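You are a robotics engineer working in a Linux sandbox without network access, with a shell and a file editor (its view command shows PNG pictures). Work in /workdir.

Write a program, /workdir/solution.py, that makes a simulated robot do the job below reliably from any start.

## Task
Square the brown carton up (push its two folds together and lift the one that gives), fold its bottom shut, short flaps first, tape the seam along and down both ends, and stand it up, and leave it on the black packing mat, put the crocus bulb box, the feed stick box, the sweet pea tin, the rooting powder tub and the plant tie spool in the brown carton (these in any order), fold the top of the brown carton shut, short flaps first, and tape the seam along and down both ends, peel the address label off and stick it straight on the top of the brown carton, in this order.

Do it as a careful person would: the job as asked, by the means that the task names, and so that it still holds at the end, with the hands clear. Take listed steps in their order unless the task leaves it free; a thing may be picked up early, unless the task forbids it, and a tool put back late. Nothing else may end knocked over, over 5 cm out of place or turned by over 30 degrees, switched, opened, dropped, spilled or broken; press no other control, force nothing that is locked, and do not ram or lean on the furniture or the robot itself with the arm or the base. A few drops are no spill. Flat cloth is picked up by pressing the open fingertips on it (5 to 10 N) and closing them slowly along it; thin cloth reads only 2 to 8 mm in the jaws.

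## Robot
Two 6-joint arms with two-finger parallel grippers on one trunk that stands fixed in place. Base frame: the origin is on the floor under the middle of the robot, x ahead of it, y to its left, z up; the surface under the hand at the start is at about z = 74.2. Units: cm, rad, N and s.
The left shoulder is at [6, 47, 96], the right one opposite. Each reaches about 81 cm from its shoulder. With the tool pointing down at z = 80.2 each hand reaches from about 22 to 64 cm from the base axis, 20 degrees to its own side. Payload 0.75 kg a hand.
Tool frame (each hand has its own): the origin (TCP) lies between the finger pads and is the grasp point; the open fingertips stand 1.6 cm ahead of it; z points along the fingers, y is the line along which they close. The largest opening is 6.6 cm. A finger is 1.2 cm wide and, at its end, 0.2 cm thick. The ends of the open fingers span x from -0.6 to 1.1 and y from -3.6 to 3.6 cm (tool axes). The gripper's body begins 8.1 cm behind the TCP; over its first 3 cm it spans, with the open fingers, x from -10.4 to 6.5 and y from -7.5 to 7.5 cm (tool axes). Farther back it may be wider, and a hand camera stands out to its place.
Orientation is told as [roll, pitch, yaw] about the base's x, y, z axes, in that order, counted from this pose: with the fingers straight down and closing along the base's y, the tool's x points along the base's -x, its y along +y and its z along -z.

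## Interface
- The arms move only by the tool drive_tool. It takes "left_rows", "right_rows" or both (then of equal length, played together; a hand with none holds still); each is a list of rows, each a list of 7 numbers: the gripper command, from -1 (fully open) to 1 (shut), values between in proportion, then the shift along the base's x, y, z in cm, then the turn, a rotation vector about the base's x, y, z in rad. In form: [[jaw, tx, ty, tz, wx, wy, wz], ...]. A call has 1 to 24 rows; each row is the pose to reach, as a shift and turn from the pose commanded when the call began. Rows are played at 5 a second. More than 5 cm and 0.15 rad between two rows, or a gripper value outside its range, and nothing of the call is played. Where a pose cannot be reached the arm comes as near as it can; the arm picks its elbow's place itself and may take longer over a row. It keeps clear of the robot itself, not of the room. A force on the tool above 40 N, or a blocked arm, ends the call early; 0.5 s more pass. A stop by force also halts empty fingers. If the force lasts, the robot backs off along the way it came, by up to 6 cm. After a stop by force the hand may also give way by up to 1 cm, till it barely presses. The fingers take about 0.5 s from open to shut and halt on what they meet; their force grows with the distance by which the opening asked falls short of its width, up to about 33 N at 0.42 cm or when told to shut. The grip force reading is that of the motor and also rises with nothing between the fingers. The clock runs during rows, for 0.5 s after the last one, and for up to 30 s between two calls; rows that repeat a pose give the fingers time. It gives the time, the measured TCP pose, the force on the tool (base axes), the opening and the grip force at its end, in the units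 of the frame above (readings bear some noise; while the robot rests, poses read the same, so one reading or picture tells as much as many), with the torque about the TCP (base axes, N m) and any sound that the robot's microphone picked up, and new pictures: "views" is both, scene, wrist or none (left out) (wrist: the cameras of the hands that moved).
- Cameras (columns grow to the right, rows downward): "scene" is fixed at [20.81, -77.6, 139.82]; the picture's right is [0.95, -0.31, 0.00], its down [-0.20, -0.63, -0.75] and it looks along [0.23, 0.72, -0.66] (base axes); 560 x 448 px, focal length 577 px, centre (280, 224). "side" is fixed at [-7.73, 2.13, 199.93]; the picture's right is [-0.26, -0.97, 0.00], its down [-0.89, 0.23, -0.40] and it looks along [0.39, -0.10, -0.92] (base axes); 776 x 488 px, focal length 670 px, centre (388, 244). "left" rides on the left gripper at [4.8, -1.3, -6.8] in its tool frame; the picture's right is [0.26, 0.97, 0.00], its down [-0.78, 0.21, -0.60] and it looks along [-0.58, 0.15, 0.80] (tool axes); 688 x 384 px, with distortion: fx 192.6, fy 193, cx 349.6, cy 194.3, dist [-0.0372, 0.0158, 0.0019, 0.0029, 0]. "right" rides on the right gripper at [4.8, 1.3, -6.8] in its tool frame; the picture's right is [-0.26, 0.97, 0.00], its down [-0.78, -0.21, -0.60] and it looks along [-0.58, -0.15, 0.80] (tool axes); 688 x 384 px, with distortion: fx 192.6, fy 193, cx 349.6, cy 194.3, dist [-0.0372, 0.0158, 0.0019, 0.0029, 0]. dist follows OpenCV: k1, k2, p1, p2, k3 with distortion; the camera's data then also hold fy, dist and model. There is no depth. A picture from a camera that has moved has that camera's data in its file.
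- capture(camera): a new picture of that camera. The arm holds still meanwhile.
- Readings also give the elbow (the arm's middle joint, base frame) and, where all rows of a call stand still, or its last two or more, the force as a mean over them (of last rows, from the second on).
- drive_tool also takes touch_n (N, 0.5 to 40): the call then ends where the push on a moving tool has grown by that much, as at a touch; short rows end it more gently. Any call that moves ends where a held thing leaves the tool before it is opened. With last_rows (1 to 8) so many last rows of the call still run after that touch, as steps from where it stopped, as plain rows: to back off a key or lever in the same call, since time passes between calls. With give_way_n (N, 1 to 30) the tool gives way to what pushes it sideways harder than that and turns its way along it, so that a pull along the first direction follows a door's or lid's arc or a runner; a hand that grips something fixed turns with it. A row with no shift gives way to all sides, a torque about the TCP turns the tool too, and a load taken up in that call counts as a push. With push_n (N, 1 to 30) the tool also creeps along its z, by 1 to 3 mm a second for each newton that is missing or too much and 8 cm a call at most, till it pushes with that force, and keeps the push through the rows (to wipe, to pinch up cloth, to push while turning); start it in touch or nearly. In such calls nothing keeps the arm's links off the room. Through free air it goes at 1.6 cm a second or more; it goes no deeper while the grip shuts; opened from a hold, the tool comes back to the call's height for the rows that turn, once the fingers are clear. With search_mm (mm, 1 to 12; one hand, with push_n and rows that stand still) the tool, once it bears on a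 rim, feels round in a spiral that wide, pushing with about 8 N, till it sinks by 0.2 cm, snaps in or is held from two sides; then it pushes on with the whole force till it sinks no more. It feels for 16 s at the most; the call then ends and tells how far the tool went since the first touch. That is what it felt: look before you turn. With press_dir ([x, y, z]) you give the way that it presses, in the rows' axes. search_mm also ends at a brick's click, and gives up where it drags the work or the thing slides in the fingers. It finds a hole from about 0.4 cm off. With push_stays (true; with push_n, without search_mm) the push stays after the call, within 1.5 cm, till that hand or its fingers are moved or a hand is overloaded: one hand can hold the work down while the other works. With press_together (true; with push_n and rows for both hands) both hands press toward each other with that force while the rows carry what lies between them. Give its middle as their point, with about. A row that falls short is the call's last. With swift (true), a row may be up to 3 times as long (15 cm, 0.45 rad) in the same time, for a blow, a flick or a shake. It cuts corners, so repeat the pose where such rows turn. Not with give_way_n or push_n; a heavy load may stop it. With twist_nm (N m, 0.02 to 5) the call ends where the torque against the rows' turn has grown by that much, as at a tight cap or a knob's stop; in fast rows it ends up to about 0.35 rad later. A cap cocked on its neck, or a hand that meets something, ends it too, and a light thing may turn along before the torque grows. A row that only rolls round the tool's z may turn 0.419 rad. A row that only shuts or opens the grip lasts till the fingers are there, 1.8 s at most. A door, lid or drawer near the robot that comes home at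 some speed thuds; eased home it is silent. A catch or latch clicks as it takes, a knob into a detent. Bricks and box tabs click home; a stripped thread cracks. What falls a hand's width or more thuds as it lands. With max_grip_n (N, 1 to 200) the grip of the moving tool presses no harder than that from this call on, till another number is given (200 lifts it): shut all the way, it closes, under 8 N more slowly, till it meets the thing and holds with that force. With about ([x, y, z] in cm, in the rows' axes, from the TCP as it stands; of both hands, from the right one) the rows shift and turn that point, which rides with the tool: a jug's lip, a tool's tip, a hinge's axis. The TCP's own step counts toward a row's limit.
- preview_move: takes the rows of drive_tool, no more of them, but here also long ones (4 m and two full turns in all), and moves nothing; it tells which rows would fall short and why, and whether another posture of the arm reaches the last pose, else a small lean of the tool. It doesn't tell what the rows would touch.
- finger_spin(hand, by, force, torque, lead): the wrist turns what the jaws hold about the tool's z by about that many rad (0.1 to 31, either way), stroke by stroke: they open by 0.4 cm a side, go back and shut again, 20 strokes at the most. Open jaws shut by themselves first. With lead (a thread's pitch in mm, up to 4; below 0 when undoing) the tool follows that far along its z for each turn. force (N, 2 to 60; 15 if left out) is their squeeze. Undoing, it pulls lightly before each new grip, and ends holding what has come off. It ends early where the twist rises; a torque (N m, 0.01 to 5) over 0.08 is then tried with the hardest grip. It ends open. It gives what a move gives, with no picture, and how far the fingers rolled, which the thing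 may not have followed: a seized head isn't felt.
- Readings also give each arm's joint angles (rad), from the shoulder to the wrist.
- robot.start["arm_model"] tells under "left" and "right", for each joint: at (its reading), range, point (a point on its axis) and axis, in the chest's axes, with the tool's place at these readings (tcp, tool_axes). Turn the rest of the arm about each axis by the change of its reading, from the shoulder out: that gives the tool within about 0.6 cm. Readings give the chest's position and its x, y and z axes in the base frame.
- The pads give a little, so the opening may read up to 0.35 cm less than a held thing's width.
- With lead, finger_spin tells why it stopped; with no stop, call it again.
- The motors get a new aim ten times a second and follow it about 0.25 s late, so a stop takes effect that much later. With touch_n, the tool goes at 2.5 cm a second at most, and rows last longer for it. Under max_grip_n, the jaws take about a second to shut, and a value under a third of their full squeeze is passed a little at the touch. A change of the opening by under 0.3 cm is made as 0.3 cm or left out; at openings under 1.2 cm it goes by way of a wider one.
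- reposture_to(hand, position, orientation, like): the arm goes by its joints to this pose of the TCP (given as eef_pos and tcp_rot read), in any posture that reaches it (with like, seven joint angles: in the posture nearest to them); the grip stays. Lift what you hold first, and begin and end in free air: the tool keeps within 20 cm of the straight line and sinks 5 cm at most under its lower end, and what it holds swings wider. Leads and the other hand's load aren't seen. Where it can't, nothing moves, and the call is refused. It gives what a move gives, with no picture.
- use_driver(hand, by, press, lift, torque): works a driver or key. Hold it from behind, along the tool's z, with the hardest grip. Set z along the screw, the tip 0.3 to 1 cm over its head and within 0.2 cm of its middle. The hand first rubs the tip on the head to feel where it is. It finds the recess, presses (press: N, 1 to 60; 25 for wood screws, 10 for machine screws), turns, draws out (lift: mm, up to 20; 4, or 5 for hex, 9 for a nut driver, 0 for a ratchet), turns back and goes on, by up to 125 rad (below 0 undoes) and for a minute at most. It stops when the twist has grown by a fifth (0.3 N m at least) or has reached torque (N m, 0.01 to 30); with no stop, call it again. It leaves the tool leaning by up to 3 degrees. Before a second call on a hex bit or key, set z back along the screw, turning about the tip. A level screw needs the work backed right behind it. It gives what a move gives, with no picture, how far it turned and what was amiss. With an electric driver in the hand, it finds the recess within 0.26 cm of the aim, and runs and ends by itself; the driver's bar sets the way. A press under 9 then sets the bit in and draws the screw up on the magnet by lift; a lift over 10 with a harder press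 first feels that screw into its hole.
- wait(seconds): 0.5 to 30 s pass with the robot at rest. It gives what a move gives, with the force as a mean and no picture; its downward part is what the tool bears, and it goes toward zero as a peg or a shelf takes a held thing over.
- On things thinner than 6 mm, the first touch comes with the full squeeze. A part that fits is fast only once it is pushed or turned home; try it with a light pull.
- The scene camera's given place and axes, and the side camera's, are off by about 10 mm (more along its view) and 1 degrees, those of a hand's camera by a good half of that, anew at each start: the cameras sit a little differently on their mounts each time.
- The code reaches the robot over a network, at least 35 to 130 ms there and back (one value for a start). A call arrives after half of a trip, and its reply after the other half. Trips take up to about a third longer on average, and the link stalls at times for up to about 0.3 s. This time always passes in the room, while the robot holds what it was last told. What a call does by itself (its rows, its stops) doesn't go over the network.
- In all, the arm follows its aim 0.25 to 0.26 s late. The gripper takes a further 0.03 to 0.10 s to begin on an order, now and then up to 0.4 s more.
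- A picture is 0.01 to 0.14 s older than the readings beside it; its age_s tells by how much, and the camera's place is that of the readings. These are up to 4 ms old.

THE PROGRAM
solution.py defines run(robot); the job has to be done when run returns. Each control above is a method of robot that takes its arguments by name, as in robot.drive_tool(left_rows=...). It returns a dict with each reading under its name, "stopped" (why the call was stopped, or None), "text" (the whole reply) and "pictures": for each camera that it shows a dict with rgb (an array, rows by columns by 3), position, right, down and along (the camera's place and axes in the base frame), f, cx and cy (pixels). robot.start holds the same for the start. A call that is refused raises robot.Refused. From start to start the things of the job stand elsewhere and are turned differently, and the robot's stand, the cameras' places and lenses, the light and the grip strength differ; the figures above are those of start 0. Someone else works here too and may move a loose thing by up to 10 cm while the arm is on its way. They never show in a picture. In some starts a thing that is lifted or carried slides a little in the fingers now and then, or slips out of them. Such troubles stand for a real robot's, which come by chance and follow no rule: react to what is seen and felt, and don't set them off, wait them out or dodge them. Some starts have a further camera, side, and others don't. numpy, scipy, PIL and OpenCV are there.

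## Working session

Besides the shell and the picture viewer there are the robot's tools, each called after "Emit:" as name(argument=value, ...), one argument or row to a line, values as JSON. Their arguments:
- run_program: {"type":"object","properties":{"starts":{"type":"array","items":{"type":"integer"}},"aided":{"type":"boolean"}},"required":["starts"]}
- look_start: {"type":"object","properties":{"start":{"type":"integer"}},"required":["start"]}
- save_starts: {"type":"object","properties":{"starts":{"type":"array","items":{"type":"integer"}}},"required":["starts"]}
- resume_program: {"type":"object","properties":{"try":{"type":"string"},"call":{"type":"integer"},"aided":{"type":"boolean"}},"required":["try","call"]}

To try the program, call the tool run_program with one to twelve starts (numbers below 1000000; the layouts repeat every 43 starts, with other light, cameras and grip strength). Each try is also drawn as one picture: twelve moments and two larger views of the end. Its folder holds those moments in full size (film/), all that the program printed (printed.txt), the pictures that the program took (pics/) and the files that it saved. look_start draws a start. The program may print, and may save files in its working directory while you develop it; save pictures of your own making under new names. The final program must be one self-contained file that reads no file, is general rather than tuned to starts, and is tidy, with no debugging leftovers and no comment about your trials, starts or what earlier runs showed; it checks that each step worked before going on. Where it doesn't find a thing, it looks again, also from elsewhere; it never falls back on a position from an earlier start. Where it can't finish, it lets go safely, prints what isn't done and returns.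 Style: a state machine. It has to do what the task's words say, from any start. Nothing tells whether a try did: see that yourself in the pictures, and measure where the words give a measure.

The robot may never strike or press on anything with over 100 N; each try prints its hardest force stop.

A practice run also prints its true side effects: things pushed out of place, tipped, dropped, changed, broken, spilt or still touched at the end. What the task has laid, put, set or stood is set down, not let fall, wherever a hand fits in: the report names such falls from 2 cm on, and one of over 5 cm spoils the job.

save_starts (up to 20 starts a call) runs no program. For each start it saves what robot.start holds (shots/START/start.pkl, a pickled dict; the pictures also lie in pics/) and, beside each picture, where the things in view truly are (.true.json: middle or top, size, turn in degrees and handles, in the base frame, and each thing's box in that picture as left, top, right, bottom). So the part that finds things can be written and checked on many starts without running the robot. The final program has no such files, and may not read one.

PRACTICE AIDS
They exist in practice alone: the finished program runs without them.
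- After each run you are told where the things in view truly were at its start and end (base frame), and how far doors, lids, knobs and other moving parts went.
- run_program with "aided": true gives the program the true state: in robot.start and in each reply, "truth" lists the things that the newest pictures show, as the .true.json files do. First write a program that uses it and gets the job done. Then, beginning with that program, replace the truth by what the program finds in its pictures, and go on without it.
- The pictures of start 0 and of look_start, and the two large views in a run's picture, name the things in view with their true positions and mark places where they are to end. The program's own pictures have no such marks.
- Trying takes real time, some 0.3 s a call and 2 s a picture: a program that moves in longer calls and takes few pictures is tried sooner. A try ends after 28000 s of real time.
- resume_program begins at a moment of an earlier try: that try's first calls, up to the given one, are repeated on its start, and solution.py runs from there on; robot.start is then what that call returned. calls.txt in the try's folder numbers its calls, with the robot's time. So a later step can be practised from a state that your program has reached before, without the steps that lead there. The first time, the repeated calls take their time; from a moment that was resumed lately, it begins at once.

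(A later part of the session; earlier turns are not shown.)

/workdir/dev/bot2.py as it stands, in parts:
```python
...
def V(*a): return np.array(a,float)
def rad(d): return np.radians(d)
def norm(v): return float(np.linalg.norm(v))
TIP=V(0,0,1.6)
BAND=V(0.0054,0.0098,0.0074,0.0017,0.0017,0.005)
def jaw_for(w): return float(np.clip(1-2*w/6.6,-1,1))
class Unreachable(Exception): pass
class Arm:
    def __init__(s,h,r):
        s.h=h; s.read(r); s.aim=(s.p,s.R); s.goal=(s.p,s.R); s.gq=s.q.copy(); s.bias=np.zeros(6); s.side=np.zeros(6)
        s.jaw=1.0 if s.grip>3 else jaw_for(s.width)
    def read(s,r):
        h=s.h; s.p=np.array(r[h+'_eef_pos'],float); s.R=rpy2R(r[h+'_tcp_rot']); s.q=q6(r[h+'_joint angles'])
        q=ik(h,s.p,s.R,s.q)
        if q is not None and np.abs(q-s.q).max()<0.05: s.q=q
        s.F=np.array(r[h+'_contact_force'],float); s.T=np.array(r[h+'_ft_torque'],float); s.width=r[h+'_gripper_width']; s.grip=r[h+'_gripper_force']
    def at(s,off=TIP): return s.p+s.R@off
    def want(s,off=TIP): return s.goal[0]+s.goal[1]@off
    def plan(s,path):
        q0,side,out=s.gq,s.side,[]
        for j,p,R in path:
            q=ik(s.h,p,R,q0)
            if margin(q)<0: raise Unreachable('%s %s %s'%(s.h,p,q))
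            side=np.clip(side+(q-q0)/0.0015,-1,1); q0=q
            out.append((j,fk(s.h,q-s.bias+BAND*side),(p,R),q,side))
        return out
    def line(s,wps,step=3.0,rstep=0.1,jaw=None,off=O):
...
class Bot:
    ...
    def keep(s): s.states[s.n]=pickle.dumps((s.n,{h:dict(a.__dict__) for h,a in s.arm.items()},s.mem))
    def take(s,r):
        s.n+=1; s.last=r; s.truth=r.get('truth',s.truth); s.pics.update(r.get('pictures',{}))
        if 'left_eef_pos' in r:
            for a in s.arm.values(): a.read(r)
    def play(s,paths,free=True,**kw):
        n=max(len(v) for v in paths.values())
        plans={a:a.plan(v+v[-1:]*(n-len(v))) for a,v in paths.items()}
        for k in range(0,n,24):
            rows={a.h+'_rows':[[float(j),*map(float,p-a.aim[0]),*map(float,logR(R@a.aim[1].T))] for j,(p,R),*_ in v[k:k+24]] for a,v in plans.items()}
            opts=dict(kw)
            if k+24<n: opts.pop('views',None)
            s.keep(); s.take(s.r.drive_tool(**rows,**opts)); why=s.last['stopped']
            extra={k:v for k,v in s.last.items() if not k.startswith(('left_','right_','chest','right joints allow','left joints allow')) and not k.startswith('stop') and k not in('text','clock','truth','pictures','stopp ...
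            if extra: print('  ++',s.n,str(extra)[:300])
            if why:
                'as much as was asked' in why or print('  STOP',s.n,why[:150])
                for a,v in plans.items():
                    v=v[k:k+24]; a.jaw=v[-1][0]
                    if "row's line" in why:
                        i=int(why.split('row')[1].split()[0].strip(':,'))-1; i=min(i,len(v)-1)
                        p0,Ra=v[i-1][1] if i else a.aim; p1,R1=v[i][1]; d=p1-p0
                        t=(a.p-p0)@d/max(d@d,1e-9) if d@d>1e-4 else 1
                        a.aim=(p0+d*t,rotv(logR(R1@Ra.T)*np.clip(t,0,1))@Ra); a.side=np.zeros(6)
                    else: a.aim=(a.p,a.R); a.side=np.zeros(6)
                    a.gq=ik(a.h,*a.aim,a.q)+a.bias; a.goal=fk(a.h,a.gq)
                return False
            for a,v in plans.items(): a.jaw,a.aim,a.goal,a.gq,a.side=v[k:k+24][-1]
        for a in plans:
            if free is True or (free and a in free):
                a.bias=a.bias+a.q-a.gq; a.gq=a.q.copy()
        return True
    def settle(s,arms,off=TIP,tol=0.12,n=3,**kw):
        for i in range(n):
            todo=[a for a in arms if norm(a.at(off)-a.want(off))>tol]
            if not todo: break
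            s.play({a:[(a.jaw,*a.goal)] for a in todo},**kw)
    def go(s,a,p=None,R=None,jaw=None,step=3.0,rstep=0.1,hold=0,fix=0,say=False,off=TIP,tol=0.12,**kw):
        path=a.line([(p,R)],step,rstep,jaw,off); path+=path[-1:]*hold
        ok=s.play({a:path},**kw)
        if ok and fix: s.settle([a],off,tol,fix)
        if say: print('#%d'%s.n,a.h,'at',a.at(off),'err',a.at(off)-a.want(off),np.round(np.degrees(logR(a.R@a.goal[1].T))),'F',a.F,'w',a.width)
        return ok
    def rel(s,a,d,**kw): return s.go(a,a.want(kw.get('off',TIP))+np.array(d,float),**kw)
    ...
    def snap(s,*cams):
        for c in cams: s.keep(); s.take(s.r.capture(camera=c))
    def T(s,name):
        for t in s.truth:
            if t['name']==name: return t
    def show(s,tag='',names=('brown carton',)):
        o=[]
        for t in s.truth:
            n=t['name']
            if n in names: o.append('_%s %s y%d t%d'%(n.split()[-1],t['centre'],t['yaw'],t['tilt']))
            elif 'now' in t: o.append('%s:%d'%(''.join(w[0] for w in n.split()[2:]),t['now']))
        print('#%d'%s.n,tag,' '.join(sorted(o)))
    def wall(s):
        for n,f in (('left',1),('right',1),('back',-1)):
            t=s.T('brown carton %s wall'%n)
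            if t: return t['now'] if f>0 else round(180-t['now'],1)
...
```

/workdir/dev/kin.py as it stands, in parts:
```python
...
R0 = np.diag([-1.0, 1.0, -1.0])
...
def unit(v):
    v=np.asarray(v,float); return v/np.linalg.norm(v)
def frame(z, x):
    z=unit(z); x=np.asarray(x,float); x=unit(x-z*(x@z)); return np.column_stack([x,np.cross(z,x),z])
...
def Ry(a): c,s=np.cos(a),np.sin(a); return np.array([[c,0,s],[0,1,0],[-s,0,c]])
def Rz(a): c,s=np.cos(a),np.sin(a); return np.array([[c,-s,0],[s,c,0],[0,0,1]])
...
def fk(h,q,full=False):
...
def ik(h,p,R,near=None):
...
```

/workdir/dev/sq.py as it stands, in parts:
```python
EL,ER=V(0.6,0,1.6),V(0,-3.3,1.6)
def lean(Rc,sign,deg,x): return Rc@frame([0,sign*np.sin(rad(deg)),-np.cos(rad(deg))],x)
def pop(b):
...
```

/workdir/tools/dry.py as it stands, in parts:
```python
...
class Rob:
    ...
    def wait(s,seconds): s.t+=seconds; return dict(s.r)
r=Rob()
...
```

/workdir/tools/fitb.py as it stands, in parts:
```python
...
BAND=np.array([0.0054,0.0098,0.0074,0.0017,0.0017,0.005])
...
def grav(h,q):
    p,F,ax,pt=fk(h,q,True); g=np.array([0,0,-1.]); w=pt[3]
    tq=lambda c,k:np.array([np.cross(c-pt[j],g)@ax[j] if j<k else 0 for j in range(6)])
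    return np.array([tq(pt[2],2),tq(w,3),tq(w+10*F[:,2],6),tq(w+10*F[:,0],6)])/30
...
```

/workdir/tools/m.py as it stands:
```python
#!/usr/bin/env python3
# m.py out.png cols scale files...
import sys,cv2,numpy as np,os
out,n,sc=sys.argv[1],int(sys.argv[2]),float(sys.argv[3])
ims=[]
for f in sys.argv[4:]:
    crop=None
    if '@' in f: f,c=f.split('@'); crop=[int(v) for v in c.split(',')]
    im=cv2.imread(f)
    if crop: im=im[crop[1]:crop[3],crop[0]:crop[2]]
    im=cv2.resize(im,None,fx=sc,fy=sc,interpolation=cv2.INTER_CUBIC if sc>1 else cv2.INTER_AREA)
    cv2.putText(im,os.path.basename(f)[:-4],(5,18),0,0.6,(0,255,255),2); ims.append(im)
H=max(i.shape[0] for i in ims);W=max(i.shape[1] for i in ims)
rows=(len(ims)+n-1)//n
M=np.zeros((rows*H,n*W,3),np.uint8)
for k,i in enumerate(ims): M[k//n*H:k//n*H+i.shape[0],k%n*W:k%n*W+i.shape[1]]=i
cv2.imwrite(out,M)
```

```bash
cd /workdir; cat > tools/fitc.py <<'EOF'
exec(open('/workdir/tools/fitb.py').read().split("if __name__")[0])
for run in ('041_start21','041_start0'):
  l0,log=pickle.load(open('/workdir/runs/%s/log.pkl'%run,'rb'))
  for h in ('right','left'):
    D=[l[h] for l in log]
    def res(x,full=False):
        o=[]
        for aim,q1,side,F,T in D:
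            q=ik(h,aim[0]+x[:3],aim[1],q1); G=grav(h,q1)
            o.append(100*(q1-q)+x[11:17]*side-(x[3:7]@G)*np.array([1,1,x[7],x[8],x[9],x[10]]))
        return np.array(o) if full else np.r_[np.ravel(o),(x[7:11]-[1,3,3,3])*0.1]
    x=np.zeros(17); x[7:11]=1,3,3,3; x[11:]=BAND*100
    s=least_squares(res,x,loss='soft_l1',f_scale=0.3); print(run,h,s.x,np.std(res(s.x,1),0))
    p,R,q=l0[h]; print('   start',100*(q-ik(h,p+np.array([0,0,.9])+s.x[:3],R0,q)))
EOF
python3 tools/fitc.py
```

```text
041_start21 right [ 0.03 -0.1   0.12  0.   -0.17  0.67  0.26  1.55  2.39  2.24 12.14  0.67  0.59  1.05  0.45  0.41  0.29] [0.29 0.31 0.34 0.65 0.37 0.76]
   start [ 0.07  1.7   0.71  0.23 -0.12 -0.61]
041_start21 left [ 0.03  0.04 -0.11  0.74  0.29  1.04 -0.03  0.4   2.84  1.77  3.17  0.58  1.07  1.03  0.46  0.4   0.84] [0.18 0.25 0.31 0.35 0.36 0.4 ]
   start [ 0.08  1.87  0.2   0.09  0.2  -0.25]
041_start0 right [ 0.06  0.03 -0.14  0.11  0.04  0.55  0.27  1.28  4.42  3.54  2.12  0.59  0.62  0.99  0.27  0.2   0.32] [0.3  0.29 0.31 0.49 0.43 0.62]
   start [ 0.11  1.18  0.97 -0.15 -0.17 -0.1 ]
041_start0 left [ 0.06 -0.06  0.16  0.63  0.09  0.76  0.24  0.78  3.71  3.64  0.41  0.44  0.94  0.71  0.31  0.2   0.6 ] [0.19 0.2  0.35 0.51 0.36 0.51]
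   start [ 0.03  1.77  0.74 -0.01 -0.15 -0.39]
```

```bash
cd /workdir; python3 - <<'EOF'
s=open('dev/bot2.py').read()
s=s.replace("BAND=V(0.0054,0.0098,0.0074,0.0017,0.0017,0.005)\n","""BAND={'left':V(.0051,.0098,.0083,.0025,.0022,.006),'right':V(.0062,.0062,.0098,.0025,.0022,.003)}
SAG={'left':V(.007,.002,.009,.001),'right':V(.0005,-.0005,.006,.0027)}
SOFT=V(1,1,1,3.3,3,3)
def sag(h,q,load):
    p,F,ax,pt=fk(h,q,True); w=pt[3]
    def torque(c,k): return np.cross(c-pt,-Z)[:k].ravel().reshape(-1,3).__mul__(ax[:k]).sum(1).tolist()+[0]*(6-k)
    G=np.array([torque(pt[2],2),torque(w,3),torque(w+10*F[:,2],6),torque(w+10*F[:,0],6),torque(p+F@load[1],6)])/30
    return SOFT*(np.r_[SAG[h],load[0]]@G)
""")
s=s.replace("s.h=h; s.read(r); s.aim=(s.p,s.R); s.goal=(s.p,s.R); s.gq=s.q.copy(); s.bias=np.zeros(6); s.side=np.zeros(6)",
"s.h=h; s.read(r); s.aim=(s.p+0.9*Z,R0); s.goal=(s.p,s.R); s.gq=s.q.copy(); s.bias=np.zeros(6); s.side=np.zeros(6); s.load=(0,O)")
s=s.replace("""        q0,side,out=s.gq,s.side,[]""","""        q0,side,bias,out=s.gq,s.side,s.bias,[]""")
s=s.replace("""            side=np.clip(side+(q-q0)/0.0015,-1,1); q0=q
            out.append((j,fk(s.h,q-s.bias+BAND*side),(p,R),q,side))""","""            side=np.clip(side+(q-q0)/0.0015,-1,1); bias=bias*np.exp(-norm(q-q0)/1.2); q0=q
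            out.append((j,fk(s.h,q-bias-sag(s.h,q,s.load)+BAND[s.h]*side),(p,R),q,side,bias))""")
s=s.replace("a.gq=ik(a.h,*a.aim,a.q)+a.bias;","a.gq=ik(a.h,*a.aim,a.q)+a.bias+sag(a.h,a.q,a.load);")
s=s.replace("a.jaw,a.aim,a.goal,a.gq,a.side=v[k:k+24][-1]","a.jaw,a.aim,a.goal,a.gq,a.side,a.bias=v[k:k+24][-1]")
s=s.replace("            if extra: print('  ++',s.n,str(extra)[:300])","            if extra: print('  ++',s.n,str(extra)[:300])\n            if any('out of reach' in k for k in extra): raise Unreachable(str(extra))")
open('dev/bot3.py','w').write(s)
EOF
sed -i 's/bot2/bot3/' mk
cat >> dev/sq.py <<'EOF'
def erect(b,Rc,z0):
    L,R=b.L,b.R; u=Rc@Y
    A=L.at(EL); B=A-22*u; B[2]=z0[1]+0.35
    def arc(t,r=15): return B+r*(-u*np.cos(rad(t))+Z*np.sin(rad(t)))
    def say(t): print(b.n,t,b.wall(),R.at(ER)-arc(t),R.F)
    b.play({L:L.line([(A-0.8*u-0.2*Z,None)],0.4,off=EL),R:R.line([(arc(25)+0.8*u,None)],0.6,off=ER)},free=False)
    b.play({L:L.line([(A-0.2*u,None)],0.4,off=EL),R:R.line([(arc(t)+0.3*u,None) for t in range(30,71,5)],2,off=ER)},free=False); say(70)
    ts=np.linspace(70,92,9)[1:]
    b.play({L:L.line([(A-0.2*u,lean(Rc,-1,38,-Y))],off=EL,rstep=0.05),R:R.line([(arc(t)-0.3*Z*(t-70)/22,lean(Rc,1,14-8*(t-70)/22,-X)) for t in ts]+[(arc(92)-1.3*Z,None)],2,off=ER)},free=False); say(92)
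    b.play({L:L.line([(A+4*u+4*Z,None),(A+18*u+18*Z,None)],off=EL)})
    b.play({R:R.line([(arc(t)-dz*Z,None) for t,dz in ((100,1.3),(110,1.1),(120,0.9),(132,0.8))],1,off=ER)},free=False); say(132)
    b.play({R:R.line([(arc(t)-dz*Z,None) for t,dz in ((120,0.2),(110,0),(100,-0.3))]+[(arc(90)-u+3*Z,None),(arc(90)-12*u+8*Z,None)],2,off=ER)}); say(90)
def flip(b):
    L,R=b.L,b.R
    b.snap('side')
    w=V(*b.T('brown carton back wall')['centre']); Rc=Rz(rad(b.T('brown carton')['yaw']+90))
    R1=Rc@frame(X,-Y); g=w+Rc@V(-5.4,0,0)
    b.go(R,V(24,-25,100),R1,off=O,jaw=-0.8)
    b.go(R,g+Rc@V(-10.5,0,1.8),off=O,say=1); b.snap('right'); b.play({R:R.line([(g+Rc@V(-4.5,0,1.2),None),(g-2*Rc@X,None),(g,None)],2)}); b.settle([R])
    b.go(R,jaw=1,hold=2,free=False,say=1); b.snap('right')
    R2=frame(-Z,-X)
    b.play({R:R.line([(g+V(0,0,6),None),(V(34,-8,101),Rc@Ry(rad(35))@frame(X,-Y)),(V(39,-15,101),R2),(V(39,-15,94),R2)],2.5)}); b.snap('scene','side'); b.show()
    b.go(R,V(39,-15,92.8),off=O,fix=1); b.show(); b.go(R,V(39,-15,92.2),off=O,free=False,say=1); b.show()
    b.go(R,jaw=0,hold=2,free=False); b.rel(R,12*Z); b.snap('scene','side','right'); b.show()
EOF
cat > dev/e22.py <<'EOF'
def main(b):
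    Rc,A,z0=pop(b); print(b.n,b.wall()); erect(b,Rc,z0); flip(b)
EOF
./mk dev/sq.py dev/e22.py; python3 tools/dry.py 21
```

```text
ok t=85
```

Emit:
run_program(
  starts=[21],
  aided=true,
)

```text
start 21: the program ran to its end; ended at 56 s after 41 calls; force stops 0; side effects: none; picture: runs/042_start21/film.png
truly, at the start (base frame, cm): brown carton middle [38.5, 0.5, 74.4], turned -90.0 degrees; black packing mat top [38.5, -7.0, 74.2], turned 90.0 degrees; crocus bulb box middle [33.4, 27.2, 76.0], turned -89.0 degrees; brown carton inside top [34.0, 0.5, 82.0], turned -90.0 degrees; feed stick box middle [42.5, 24.8, 75.2], turned -70.0 degrees; sweet pea tin middle [54.4, 19.2, 75.1], turned -37.0 degrees; rooting powder tub middle [56.6, 27.4, 76.0], turned -85.0 degrees; plant tie spool middle [56.5, 3.4, 76.0], turned 29.0 degrees; address label middle [61.5, -17.0, 81.5], turned -90.0 degrees; hanging planter middle [57.0, 41.0, 121.1], turned 90.0 degrees; brown carton front bottom flap middle [29.6, 0.5, 74.4], turned to 0.0 degrees (shut 90.0, open 0.0); brown carton back bottom flap middle [29.6, -14.5, 75.3], turned to 0.0 degrees (shut 90.0, open 0.0); brown carton left wall middle [38.5, 4.0, 75.0], turned to 2.0 degrees (shut 90.0, open 0.0); brown carton left bottom flap middle [30.0, 4.0, 75.0], turned to 0.0 degrees (shut 90.0, open 0.0); brown carton back wall middle [38.5, -14.5, 75.3], turned to 178.0 degrees (shut 90.0, open 0.0); brown carton left top flap middle [47.0, 4.0, 75.0], turned to 0.0 degrees (shut 90.0, open 0.0)
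truly, at the end (base frame, cm): brown carton middle [39.2, 0.0, 74.4], turned -91.0 degrees; black packing mat top [38.5, -7.0, 74.2], turned 90.0 degrees; crocus bulb box middle [33.4, 27.2, 76.0], turned -89.0 degrees; brown carton inside top [34.7, 0.0, 82.0], turned -91.0 degrees; feed stick box middle [42.5, 24.8, 75.2], turned -70.0 degrees; sweet pea tin middle [54.4, 19.2, 75.1], turned -37.0 degrees; rooting powder tub middle [56.6, 27.4, 76.0], turned -85.0 degrees; plant tie spool middle [56.5, 3.4, 76.0], turned 29.0 degrees; address label middle [61.5, -17.0, 81.5], turned -90.0 degrees; brown carton back bottom flap middle [30.2, -4.0, 89.2], turned to 0.0 degrees (shut 90.0, open 0.0); brown carton back wall middle [39.1, -4.1, 89.2], turned to 105.9 degrees (shut 90.0, open 0.0); brown carton right bottom flap middle [30.5, -13.2, 81.7], turned to -0.0 degrees (shut 90.0, open 0.0); brown carton left bottom flap middle [30.8, 9.2, 81.8], turned to 0.0 degrees (shut 90.0, open 0.0); brown carton front bottom flap middle [30.3, 0.0, 74.4], turned to 0.1 degrees (shut 90.0, open 0.0); brown carton right wall middle [39.0, -13.3, 81.7], turned to 74.1 degrees (shut 90.0, open 0.0); brown carton left wall middle [39.2, 9.1, 81.8], turned to 74.1 degrees (shut 90.0, open 0.0)
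truly, parts that move: brown carton front bottom flap turns from 90 (shut) to 0 (open) degrees: 0 at the start, 0 to 0.1 on the way, 0.1 at the end; brown carton back bottom flap turns from 90 (shut) to 0 (open) degrees: 0 at the start, 0 to 0 on the way, 0 at the end; brown carton left wall turns from 90 (shut) to 0 (open) degrees: 2 at the start, 2 to 134.7 on the way, 74.1 at the end; brown carton left bottom flap turns from 90 (shut) to 0 (open) degrees: 0 at the start, 0 to 0 on the way, 0 at the end; brown carton back wall turns from 90 (shut) to 0 (open) degrees: 178 at the start, 45.3 to 178 on the way, 105.9 at the end; brown carton left top flap turns from 90 (shut) to 0 (open) degrees: 0 at the start, 0 to 0 on the way, 0 at the end; brown carton back top flap turns from 90 (shut) to 0 (open) degrees: 0 at the start, 0 to 0 on the way, 0 at the end; brown carton front top flap turns from 90 (shut) to 0 (open) degrees: 0.2 at the start, 0.2 to 0.2 on the way, 0.2 at the end
30 5.3
32 70 69.2 [ 0.26 -0.03 -0.03] [-5.9 -7.6  0.6]
33 92 96.5 [ 0.26  0.17 -0.12] [ 1.3  0.8 13. ]
35 132 134.7 [ 0.23 -0.17 -0.47] [ -7.5 -11.7   0.6]
36 90 74.1 [ -0.11 -12.07   7.54] [5.6 4.7 1.1]
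#39 right at [23.2  -3.93 91.01] err [-0.   -0.11  0.01] [-0.  0. -0.] F [-0.3 -6.4  2.4] w 5.91
  ++ 41 {'right hand out of reach, approached as far as the arm can': "row 2 (row 2: the arm would meet the robot's body; short by 0.4 cm and 0.0 rad)"}
n
    try: main(b)
         ~~~~^^^
  File "solution.py", line 239, in main
    Rc,A,z0=pop(b); print(b.n,b.wall()); erect(b,Rc,z0); flip(b)
                                                         ~~~~^^^
  File "solution.py", line 232, in flip
    b.go(R,g+Rc@V(-10.5,0,1.8),off=O,say=1); b.snap('right'); b.play({R:R.line([(g+Rc@V(-4.5,0,1.2),None),(g-2*Rc@X,None),(g,None)],2)}); b.settle([R])
                                                              ~~~~~~^^^^^^^^^^^^^^^^^^^^^^^^^^^^^^^^^^^^^^^^^^^^^^^^^^^^^^^^^^^^^^^^^^^^
  File "solution.py", line 133, in play
    if any('out of reach' in k for k in extra): raise Unreachable(str(extra))
                                                ^^^^^^^^^^^^^^^^^^^^^^^^^^^^^
<run_path>.Unreachable: {'right hand out of reach, approached as far as the arm can': "row 2 (row 2: the arm would meet the robot's body; short by 0.4 cm and 0.0 rad)"}
```

```bash
cd /workdir; cat > tools/last.sh <<'EOF'
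#!/bin/bash
# last.sh cols scale cam:n ...   montage of the newest pictures of the newest run
cd /workdir; P=${RUN:-$(ls -dt runs/* | head -1)}/pics; c=$1; s=$2; shift 2; F=""
for a in "$@"; do cam=${a%%:*}; r=${a#*:}; n=${r%%@*}; crop=""; [[ $r == *@* ]] && crop="@${r#*@}"; for f in $(ls $P/*_$cam.png | tail -$n); do F="$F $f$crop"; done; done
python3 tools/m.py tmp/a.png $c $s $F
EOF
chmod +x tools/last.sh; tools/last.sh 3 0.75 right:3 scene:2 side:1@100,0,776,488
```

```text
(no output)
```

View /workdir/tmp/a.png

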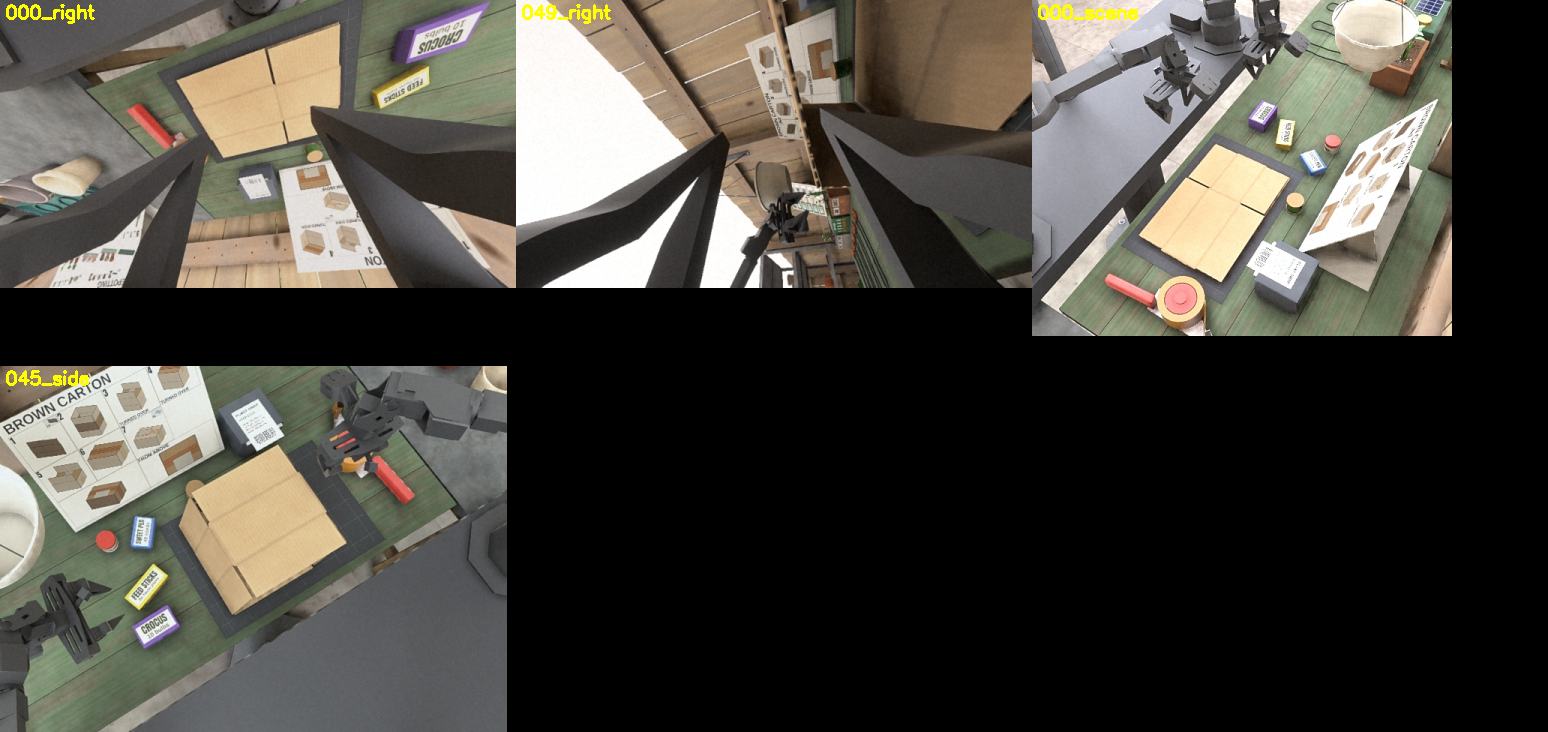

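```bash
cd /workdir; cat > dev/e23.py <<'EOF'
def main(b):
    L,R=b.L,b.R; u=Y
    B=V(39.0,0.8-11,74.55)
    def arc(t,r=15): return B+r*(-u*np.cos(rad(t))+Z*np.sin(rad(t)))
    for hold in (4,25):
        b.take(b.r.wait(seconds=hold))
        b.play({R:R.line([(arc(t)-dz*Z,None) for t,dz in ((120,0.2),(110,0),(100,-0.5))]+[(arc(90)-1.5*u+1.5*Z,None)],2,off=ER)},free=False); o=[b.wall()]
        for w in (2,6): b.take(b.r.wait(seconds=w)); b.snap('side'); o.append(b.wall())
        print(hold,o,b.n)
        if hold<20:
            b.play({R:R.line([(arc(88)-1.0*u,None)]+[(arc(t)-dz*Z,None) for t,dz in ((92,1.3),(100,1.3),(110,1.1),(120,0.9),(132,0.8))],1,off=ER)},free=False); print(b.wall())
EOF
./mk -r 042 35 dev/sq.py dev/e23.py; python3 tools/dry.py 21
```

```text
ok t=54
```

Emit:
resume_program(
  try="042_start21",
  call=35,
  aided=true,
)

```text
start 21: the program ran to its end; ended at 102 s after 13 calls; force stops 0; side effects: none; picture: runs/043_start21/film.png
truly, at the start (base frame, cm): brown carton middle [38.5, 0.5, 74.4], turned -90.0 degrees; black packing mat top [38.5, -7.0, 74.2], turned 90.0 degrees; crocus bulb box middle [33.4, 27.2, 76.0], turned -89.0 degrees; brown carton inside top [34.0, 0.5, 82.0], turned -90.0 degrees; feed stick box middle [42.5, 24.8, 75.2], turned -70.0 degrees; sweet pea tin middle [54.4, 19.2, 75.1], turned -37.0 degrees; rooting powder tub middle [56.6, 27.4, 76.0], turned -85.0 degrees; plant tie spool middle [56.5, 3.4, 76.0], turned 29.0 degrees; address label middle [61.5, -17.0, 81.5], turned -90.0 degrees; hanging planter middle [57.0, 41.0, 121.1], turned 90.0 degrees; brown carton front bottom flap middle [29.6, 0.5, 74.4], turned to 0.0 degrees (shut 90.0, open 0.0); brown carton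 back bottom flap middle [29.6, -14.5, 75.3], turned to 0.0 degrees (shut 90.0, open 0.0); brown carton left wall middle [38.5, 4.0, 75.0], turned to 2.0 degrees (shut 90.0, open 0.0); brown carton left bottom flap middle [30.0, 4.0, 75.0], turned to 0.0 degrees (shut 90.0, open 0.0); brown carton back wall middle [38.5, -14.5, 75.3], turned to 178.0 degrees (shut 90.0, open 0.0); brown carton left top flap middle [47.0, 4.0, 75.0], turned to 0.0 degrees (shut 90.0, open 0.0)
truly, at the end (base frame, cm): brown carton middle [39.0, -0.3, 74.4], turned -91.0 degrees; black packing mat top [38.5, -7.0, 74.2], turned 90.0 degrees; crocus bulb box middle [33.4, 27.2, 76.0], turned -89.0 degrees; brown carton inside top [34.5, -0.3, 82.0], turned -91.0 degrees; feed stick box middle [42.5, 24.8, 75.2], turned -70.0 degrees; sweet pea tin middle [54.4, 19.2, 75.1], turned -37.0 degrees; rooting powder tub middle [56.6, 27.4, 76.0], turned -85.0 degrees; plant tie spool middle [56.5, 3.4, 76.0], turned 29.0 degrees; address label middle [61.5, -17.0, 81.5], turned -90.0 degrees; brown carton back wall middle [39.0, 0.4, 89.7], turned to 87.4 degrees (shut 90.0, open 0.0); brown carton right wall middle [38.8, -11.2, 82.1], turned to 92.6 degrees (shut 90.0, open 0.0); brown carton back top flap middle [47.9, 0.2, 89.7], turned to 0.0 degrees (shut 90.0, open 0.0); brown carton back bottom flap middle [30.1, 0.5, 89.7], turned to 0.0 degrees (shut 90.0, open 0.0); brown carton right top flap middle [47.3, -11.3, 82.0], turned to 0.0 degrees (shut 90.0, open 0.0); brown carton right bottom flap middle [30.3, -11.0, 82.1], turned to 0.0 degrees (shut 90.0, open 0.0); brown carton front top flap middle [47.9, -0.5, 74.4], turned to 0.1 degrees (shut 90.0, open 0.0)
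truly, parts that move: brown carton front bottom flap turns from 90 (shut) to 0 (open) degrees: 0 at the start, 0 to 0.1 on the way, 0.1 at the end; brown carton back bottom flap turns from 90 (shut) to 0 (open) degrees: 0 at the start, 0 to 0 on the way, 0 at the end; brown carton left wall turns from 90 (shut) to 0 (open) degrees: 2 at the start, 2 to 135 on the way, 135 at the end; brown carton left bottom flap turns from 90 (shut) to 0 (open) degrees: 0 at the start, 0 to 0 on the way, 0 at the end; brown carton back wall turns from 90 (shut) to 0 (open) degrees: 178 at the start, 45 to 178 on the way, 87.4 at the end; brown carton left top flap turns from 90 (shut) to 0 (open) degrees: 0 at the start, 0 to 0 on the way, 0 at the end; brown carton back top flap turns from 90 (shut) to 0 (open) degrees: 0 at the start, 0 to 0 on the way, 0 at the end; brown carton front top flap turns from 90 (shut) to 0 (open) degrees: 0.2 at the start, 0.1 to 0.2 on the way, 0.1 at the end
4 [89.4, 88.4, 88.4] 41
135.0
25 [93.0, 92.6, 92.6] 48
```

```bash
cd /workdir; python3 - <<'EOF'
s=open('dev/sq.py').read()
s=s.replace("say(132)\n","say(132)\n    b.wait(6)\n")
s=s.replace("g+Rc@V(-10.5,0,1.8)","g+Rc@V(-10.5,0,2.2)").replace("(g+Rc@V(-4.5,0,1.2),None),(g-2*Rc@X,None)","(g+Rc@V(-4,0,2.0),None),(g-2*Rc@X,None)")
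open('dev/sq.py','w').write(s)
s=open('dev/bot3.py').read()
s=s.replace("    def T(s,name):","    def wait(s,t): s.keep(); s.take(s.r.wait(seconds=t))\n    def T(s,name):")
open('dev/bot3.py','w').write(s)
EOF
cat > dev/e23.py <<'EOF'
def main(b):
    L,R=b.L,b.R; u=Y
    B=V(39.0,0.8-11,74.55)
    def arc(t,r=15): return B+r*(-u*np.cos(rad(t))+Z*np.sin(rad(t)))
    b.wait(6)
    b.play({R:R.line([(arc(t)-dz*Z,None) for t,dz in ((120,0.2),(110,0),(100,-0.3))]+[(arc(90)-u+3*Z,None),(arc(90)-12*u+8*Z,None)],2,off=ER)}); print(b.wall())
    flip(b)
EOF
./mk -r 042 35 dev/sq.py dev/e23.py; python3 tools/dry.py 21
```

```text
ok t=36
```

Emit:
resume_program(
  try="042_start21",
  call=35,
  aided=true,
)

```text
start 21: the program ran to its end; ended at 81 s after 22 calls; force stops 0; side effects: none; picture: runs/044_start21/film.png
truly, at the start (base frame, cm): brown carton middle [38.5, 0.5, 74.4], turned -90.0 degrees; black packing mat top [38.5, -7.0, 74.2], turned 90.0 degrees; crocus bulb box middle [33.4, 27.2, 76.0], turned -89.0 degrees; brown carton inside top [34.0, 0.5, 82.0], turned -90.0 degrees; feed stick box middle [42.5, 24.8, 75.2], turned -70.0 degrees; sweet pea tin middle [54.4, 19.2, 75.1], turned -37.0 degrees; rooting powder tub middle [56.6, 27.4, 76.0], turned -85.0 degrees; plant tie spool middle [56.5, 3.4, 76.0], turned 29.0 degrees; address label middle [61.5, -17.0, 81.5], turned -90.0 degrees; hanging planter middle [57.0, 41.0, 121.1], turned 90.0 degrees; brown carton front bottom flap middle [29.6, 0.5, 74.4], turned to 0.0 degrees (shut 90.0, open 0.0); brown carton back bottom flap middle [29.6, -14.5, 75.3], turned to 0.0 degrees (shut 90.0, open 0.0); brown carton left wall middle [38.5, 4.0, 75.0], turned to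 2.0 degrees (shut 90.0, open 0.0); brown carton left bottom flap middle [30.0, 4.0, 75.0], turned to 0.0 degrees (shut 90.0, open 0.0); brown carton back wall middle [38.5, -14.5, 75.3], turned to 178.0 degrees (shut 90.0, open 0.0); brown carton left top flap middle [47.0, 4.0, 75.0], turned to 0.0 degrees (shut 90.0, open 0.0)
truly, at the end (base frame, cm): brown carton middle [39.1, 0.7, 86.8], turned 178.0 degrees; black packing mat top [38.5, -7.0, 74.2], turned 90.0 degrees; crocus bulb box middle [33.4, 27.2, 76.0], turned -89.0 degrees; brown carton inside top [38.9, -7.0, 91.3], turned 178.0 degrees; feed stick box middle [42.5, 24.8, 75.2], turned -70.0 degrees; sweet pea tin middle [54.4, 19.2, 75.1], turned -37.0 degrees; rooting powder tub middle [56.6, 27.4, 76.0], turned -85.0 degrees; plant tie spool middle [56.5, 3.4, 76.0], turned 29.0 degrees; address label middle [61.5, -17.0, 81.5], turned -90.0 degrees; brown carton back bottom flap middle [38.2, -14.6, 95.7], turned to 0.0 degrees (shut 90.0, open 0.0); brown carton left bottom flap middle [49.8, -7.4, 95.3], turned to 0.0 degrees (shut 90.0, open 0.0); brown carton right bottom flap middle [27.5, -6.6, 95.3], turned to -0.0 degrees (shut 90.0, open 0.0); brown carton back wall middle [38.2, -14.6, 86.8], turned to 91.6 degrees (shut 90.0, open 0.0); brown carton front bottom flap middle [39.1, 0.7, 95.7], turned to 0.1 degrees (shut 90.0, open 0.0); brown carton left wall middle [49.8, -7.4, 86.8], turned to 88.4 degrees (shut 90.0, open 0.0); brown carton right wall middle [27.5, -6.6, 86.8], turned to 88.4 degrees (shut 90.0, open 0.0)
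truly, parts that move: brown carton front bottom flap turns from 90 (shut) to 0 (open) degrees: 0 at the start, 0 to 0.1 on the way, 0.1 at the end; brown carton back bottom flap turns from 90 (shut) to 0 (open) degrees: 0 at the start, 0 to 0 on the way, 0 at the end; brown carton left wall turns from 90 (shut) to 0 (open) degrees: 2 at the start, 2 to 135 on the way, 88.4 at the end; brown carton left bottom flap turns from 90 (shut) to 0 (open) degrees: 0 at the start, 0 to 0 on the way, 0 at the end; brown carton back wall turns from 90 (shut) to 0 (open) degrees: 178 at the start, 45 to 178 on the way, 91.6 at the end; brown carton left top flap turns from 90 (shut) to 0 (open) degrees: 0 at the start, 0 to 0 on the way, 0 at the end; brown carton right wall turns from 90 (shut) to 0 (open) degrees: 134.7 at the start, 88.4 to 135 on the way, 88.4 at the end; brown carton back top flap turns from 90 (shut) to 0 (open) degrees: 0 at the start, -1.2 to 0 on the way, -1.2 at the end
90.3
#40 right at [23.25  0.02 91.97] err [-0.05 -0.16  0.07] [-0.  1.  0.] F [ 1.  -7.   1.8] w 5.91
#44 right at [35.25  0.01 89.7 ] err [-0.15  0.05 -0.  ] [-0. -0. -0.] F [ 0.5  4.2 -0.3] w 0.29
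#49  _carton [38.7, 0.3, 87.8] y179 t90 bbf:0 btf:0 bw:91 lbf:0 lw:88 rbf:0 rw:88
#51  _carton [39.1, 0.6, 86.8] y178 t90 bbf:0 btf:0 bw:91 lbf:0 lw:88 rbf:0 rw:88
#52 right at [ 39.07 -14.86  92.81] err [0.07 0.14 0.61] [ 1. -0. -0.] F [ 3.2  3.7 13.9] w 0.29
#52  _carton [39.1, 0.7, 86.8] y178 t90 bbf:0 btf:-1 bw:91 lbf:0 lw:88 rbf:0 rw:88
#57  _carton [39.1, 0.7, 86.8] y178 t90 bbf:0 bw:91 fbf:0 lbf:0 lw:88 rbf:0 rw:88
```

```bash
cd /workdir; tools/last.sh 2 0.8 right:2 scene:2
```

```text
(no output)
```

View /workdir/tmp/a.png

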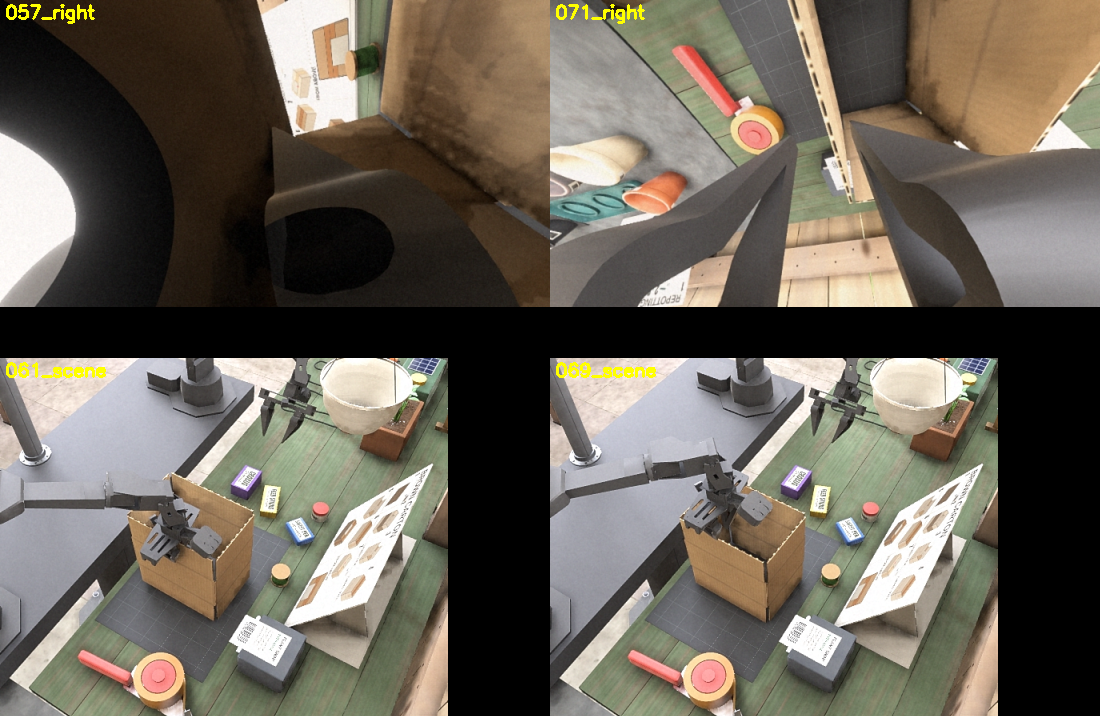

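```bash
cd /workdir; cat > dev/fl.py <<'EOF'
def cframe(b):
    b.snap('side','scene'); b.snap('side')
    ws={n:b.T('brown carton %s wall'%n) for n in ('left','right')}
    l,r=V(*ws['left']['centre']),V(*ws['right']['centre']); c=(l+r)/2; e=unit((l-r)*[1,1,0]); e=e*np.sign(e[0])
    return c+5*Z,e,np.cross(Z,e)
def short_flaps(b,c,e,n,top=133,hold=5):
    L,R=b.L,b.R; P={}
    for a,s in ((R,1),(L,-1)):
        Rt=frame(-Z+s*np.tan(rad(22))*n-s*np.tan(rad(14))*e,-s*n); h=c+s*11.15*e+s*4.0*n
        def pt(t,h=h,s=s,r=4.0): return h+r*(-s*e*np.sin(rad(t))+Z*np.cos(rad(t)))+0.38*(s*e*np.cos(rad(t))+Z*np.sin(rad(t)))
        P[a]=(Rt,pt,s)
    b.play({a:a.line([(pt(0)+2.2*s*e+7*Z-4*s*n,Rt),(pt(0,r=6)+1.5*s*e-2*s*n,Rt)],jaw=1,off=TIP) for a,(Rt,pt,s) in P.items()}); b.show()
    b.play({a:a.line([(pt(t,r=np.interp(t,[0,80],[6,4]))-s*n*np.interp(t,[0,80],[2,0]),Rt) for t in np.linspace(0,90,10)],1.5,off=TIP) for a,(Rt,pt,s) in P.items()},free=False); b.snap('side','scene'); b.show()
    b.play({a:a.line([(pt(t),Rt) for t in np.linspace(100,top,5)],1.5,off=TIP) for a,(Rt,pt,s) in P.items()},free=False); b.snap('side'); b.show(); print(L.at()-L.want(),R.at()-R.want(),L.F,R.F)
    b.wait(hold)
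    b.play({a:a.line([(pt(90)+Z,Rt),(pt(90)+10*Z,Rt),(pt(90)+14*Z-16*s*n,Rt)],2.5,off=TIP) for a,(Rt,pt,s) in P.items()}); b.snap('scene','side'); b.show()
EOF
cat > dev/e24.py <<'EOF'
def main(b):
    c,e,n=V(38.65,-7,91.8),Rz(rad(-2))@X,Rz(rad(-2))@Y
    b.mem['c']=(c,e,n)
    short_flaps(b,c,e,n)
EOF
./mk -r 044 57 dev/sq.py dev/fl.py dev/e24.py; python3 tools/dry.py 21
```

```text
st recent call last):
  File "/workdir/solution.py", line 268, in run
    try: main(b)
         ~~~~^^^
  File "/workdir/solution.py", line 259, in main
    short_flaps(b,c,e,n)
    ~~~~~~~~~~~^^^^^^^^^
  File "/workdir/solution.py", line 251, in short_flaps
    b.play({a:a.line([(pt(0)+2.2*s*e+7*Z-4*s*n,Rt),(pt(0,r=6)+1.5*s*e-2*s*n,Rt)],jaw=1,off=TIP) for a,(Rt,pt,s) in P.items()}); b.show()
    ~~~~~~^^^^^^^^^^^^^^^^^^^^^^^^^^^^^^^^^^^^^^^^^^^^^^^^^^^^^^^^^^^^^^^^^^^^^^^^^^^^^^^^^^^^^^^^^^^^^^^^^^^^^^^^^^^^^^^^^^^^
  File "/workdir/solution.py", line 125, in play
    plans={a:a.plan(v+v[-1:]*(n-len(v))) for a,v in paths.items()}
             ~~~~~~^^^^^^^^^^^^^^^^^^^^^
  File "/workdir/solution.py", line 99, in plan
    if margin(q)<0: raise Unreachable('%s %s %s'%(s.h,p,q))
                    ^^^^^^^^^^^^^^^^^^^^^^^^^^^^^^^^^^^^^^^
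sol.Unreachable: right [ 49.2   -9.87 104.25] None

 t=0
```

```bash
cd /workdir; grep -n "" runs/044_start21/calls.txt | sed -n '44,50p'; cat > dev/e24.py <<'EOF'
def main(b):
    L,R=b.L,b.R
    Q=Rz(rad(-30)); c,e,n=V(38.5,-11.5,91.8),Q@X,Q@Y
    g=c-7.7*n+0.35*e; R2=Rz(rad(-28.5))@frame(-Z,-X)
    b.go(R,g+2*Z,R2,off=O,fix=1); b.go(R,g+0.7*Z,off=O,step=0.5,free=False,say=1)
    b.go(R,jaw=0,hold=2,free=False); b.rel(R,11*Z); b.go(R,c+14*e-14*n+8*Z)
    c,e,n=cframe(b); print(c,e)
    b.mem['c']=(c,e,n)
    short_flaps(b,c,e,n)
EOF
sed -i 's/pt(0)+2.2\*s\*e+7\*Z-4\*s\*n,Rt/pt(0,r=6)+2.5*s*e-12*s*n,Rt/' dev/fl.py
./mk -r 044 49 dev/sq.py dev/fl.py dev/e24.py; sed -i "s/c,e,n=cframe(b); print/print/" solution.py; python3 tools/dry.py 21; ./mk -r 044 49 dev/sq.py dev/fl.py dev/e24.py
```

```text
44:44 66.1 s drive_tool
45:45 66.3 s capture
46:46 72.0 s drive_tool
47:47 74.0 s drive_tool
48:48 74.2 s capture
49:49 74.3 s capture
50:50 75.2 s drive_tool
workdir/solution.py", line 273, in run
    try: main(b)
         ~~~~^^^
  File "/workdir/solution.py", line 264, in main
    short_flaps(b,c,e,n)
    ~~~~~~~~~~~^^^^^^^^^
  File "/workdir/solution.py", line 251, in short_flaps
    b.play({a:a.line([(pt(0,r=6)+2.5*s*e-12*s*n,Rt),(pt(0,r=6)+1.5*s*e-2*s*n,Rt)],jaw=1,off=TIP) for a,(Rt,pt,s) in P.items()}); b.show()
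    ~~~~~~^^^^^^^^^^^^^^^^^^^^^^^^^^^^^^^^^^^^^^^^^^^^^^^^^^^^^^^^^^^^^^^^^^^^^^^^^^^^^^^^^^^^^^^^^^^^^^^^^^^^^^^^^^^^^^^^^^^^^
  File "/workdir/solution.py", line 125, in play
    plans={a:a.plan(v+v[-1:]*(n-len(v))) for a,v in paths.items()}
             ~~~~~~^^^^^^^^^^^^^^^^^^^^^
  File "/workdir/solution.py", line 99, in plan
    if margin(q)<0: raise Unreachable('%s %s %s'%(s.h,p,q))
                    ^^^^^^^^^^^^^^^^^^^^^^^^^^^^^^^^^^^^^^^
sol.Unreachable: left [34.53 17.26 96.4 ] [ 0.62 -0.01  2.02  0.56  0.79  3.17]

 t=8
```

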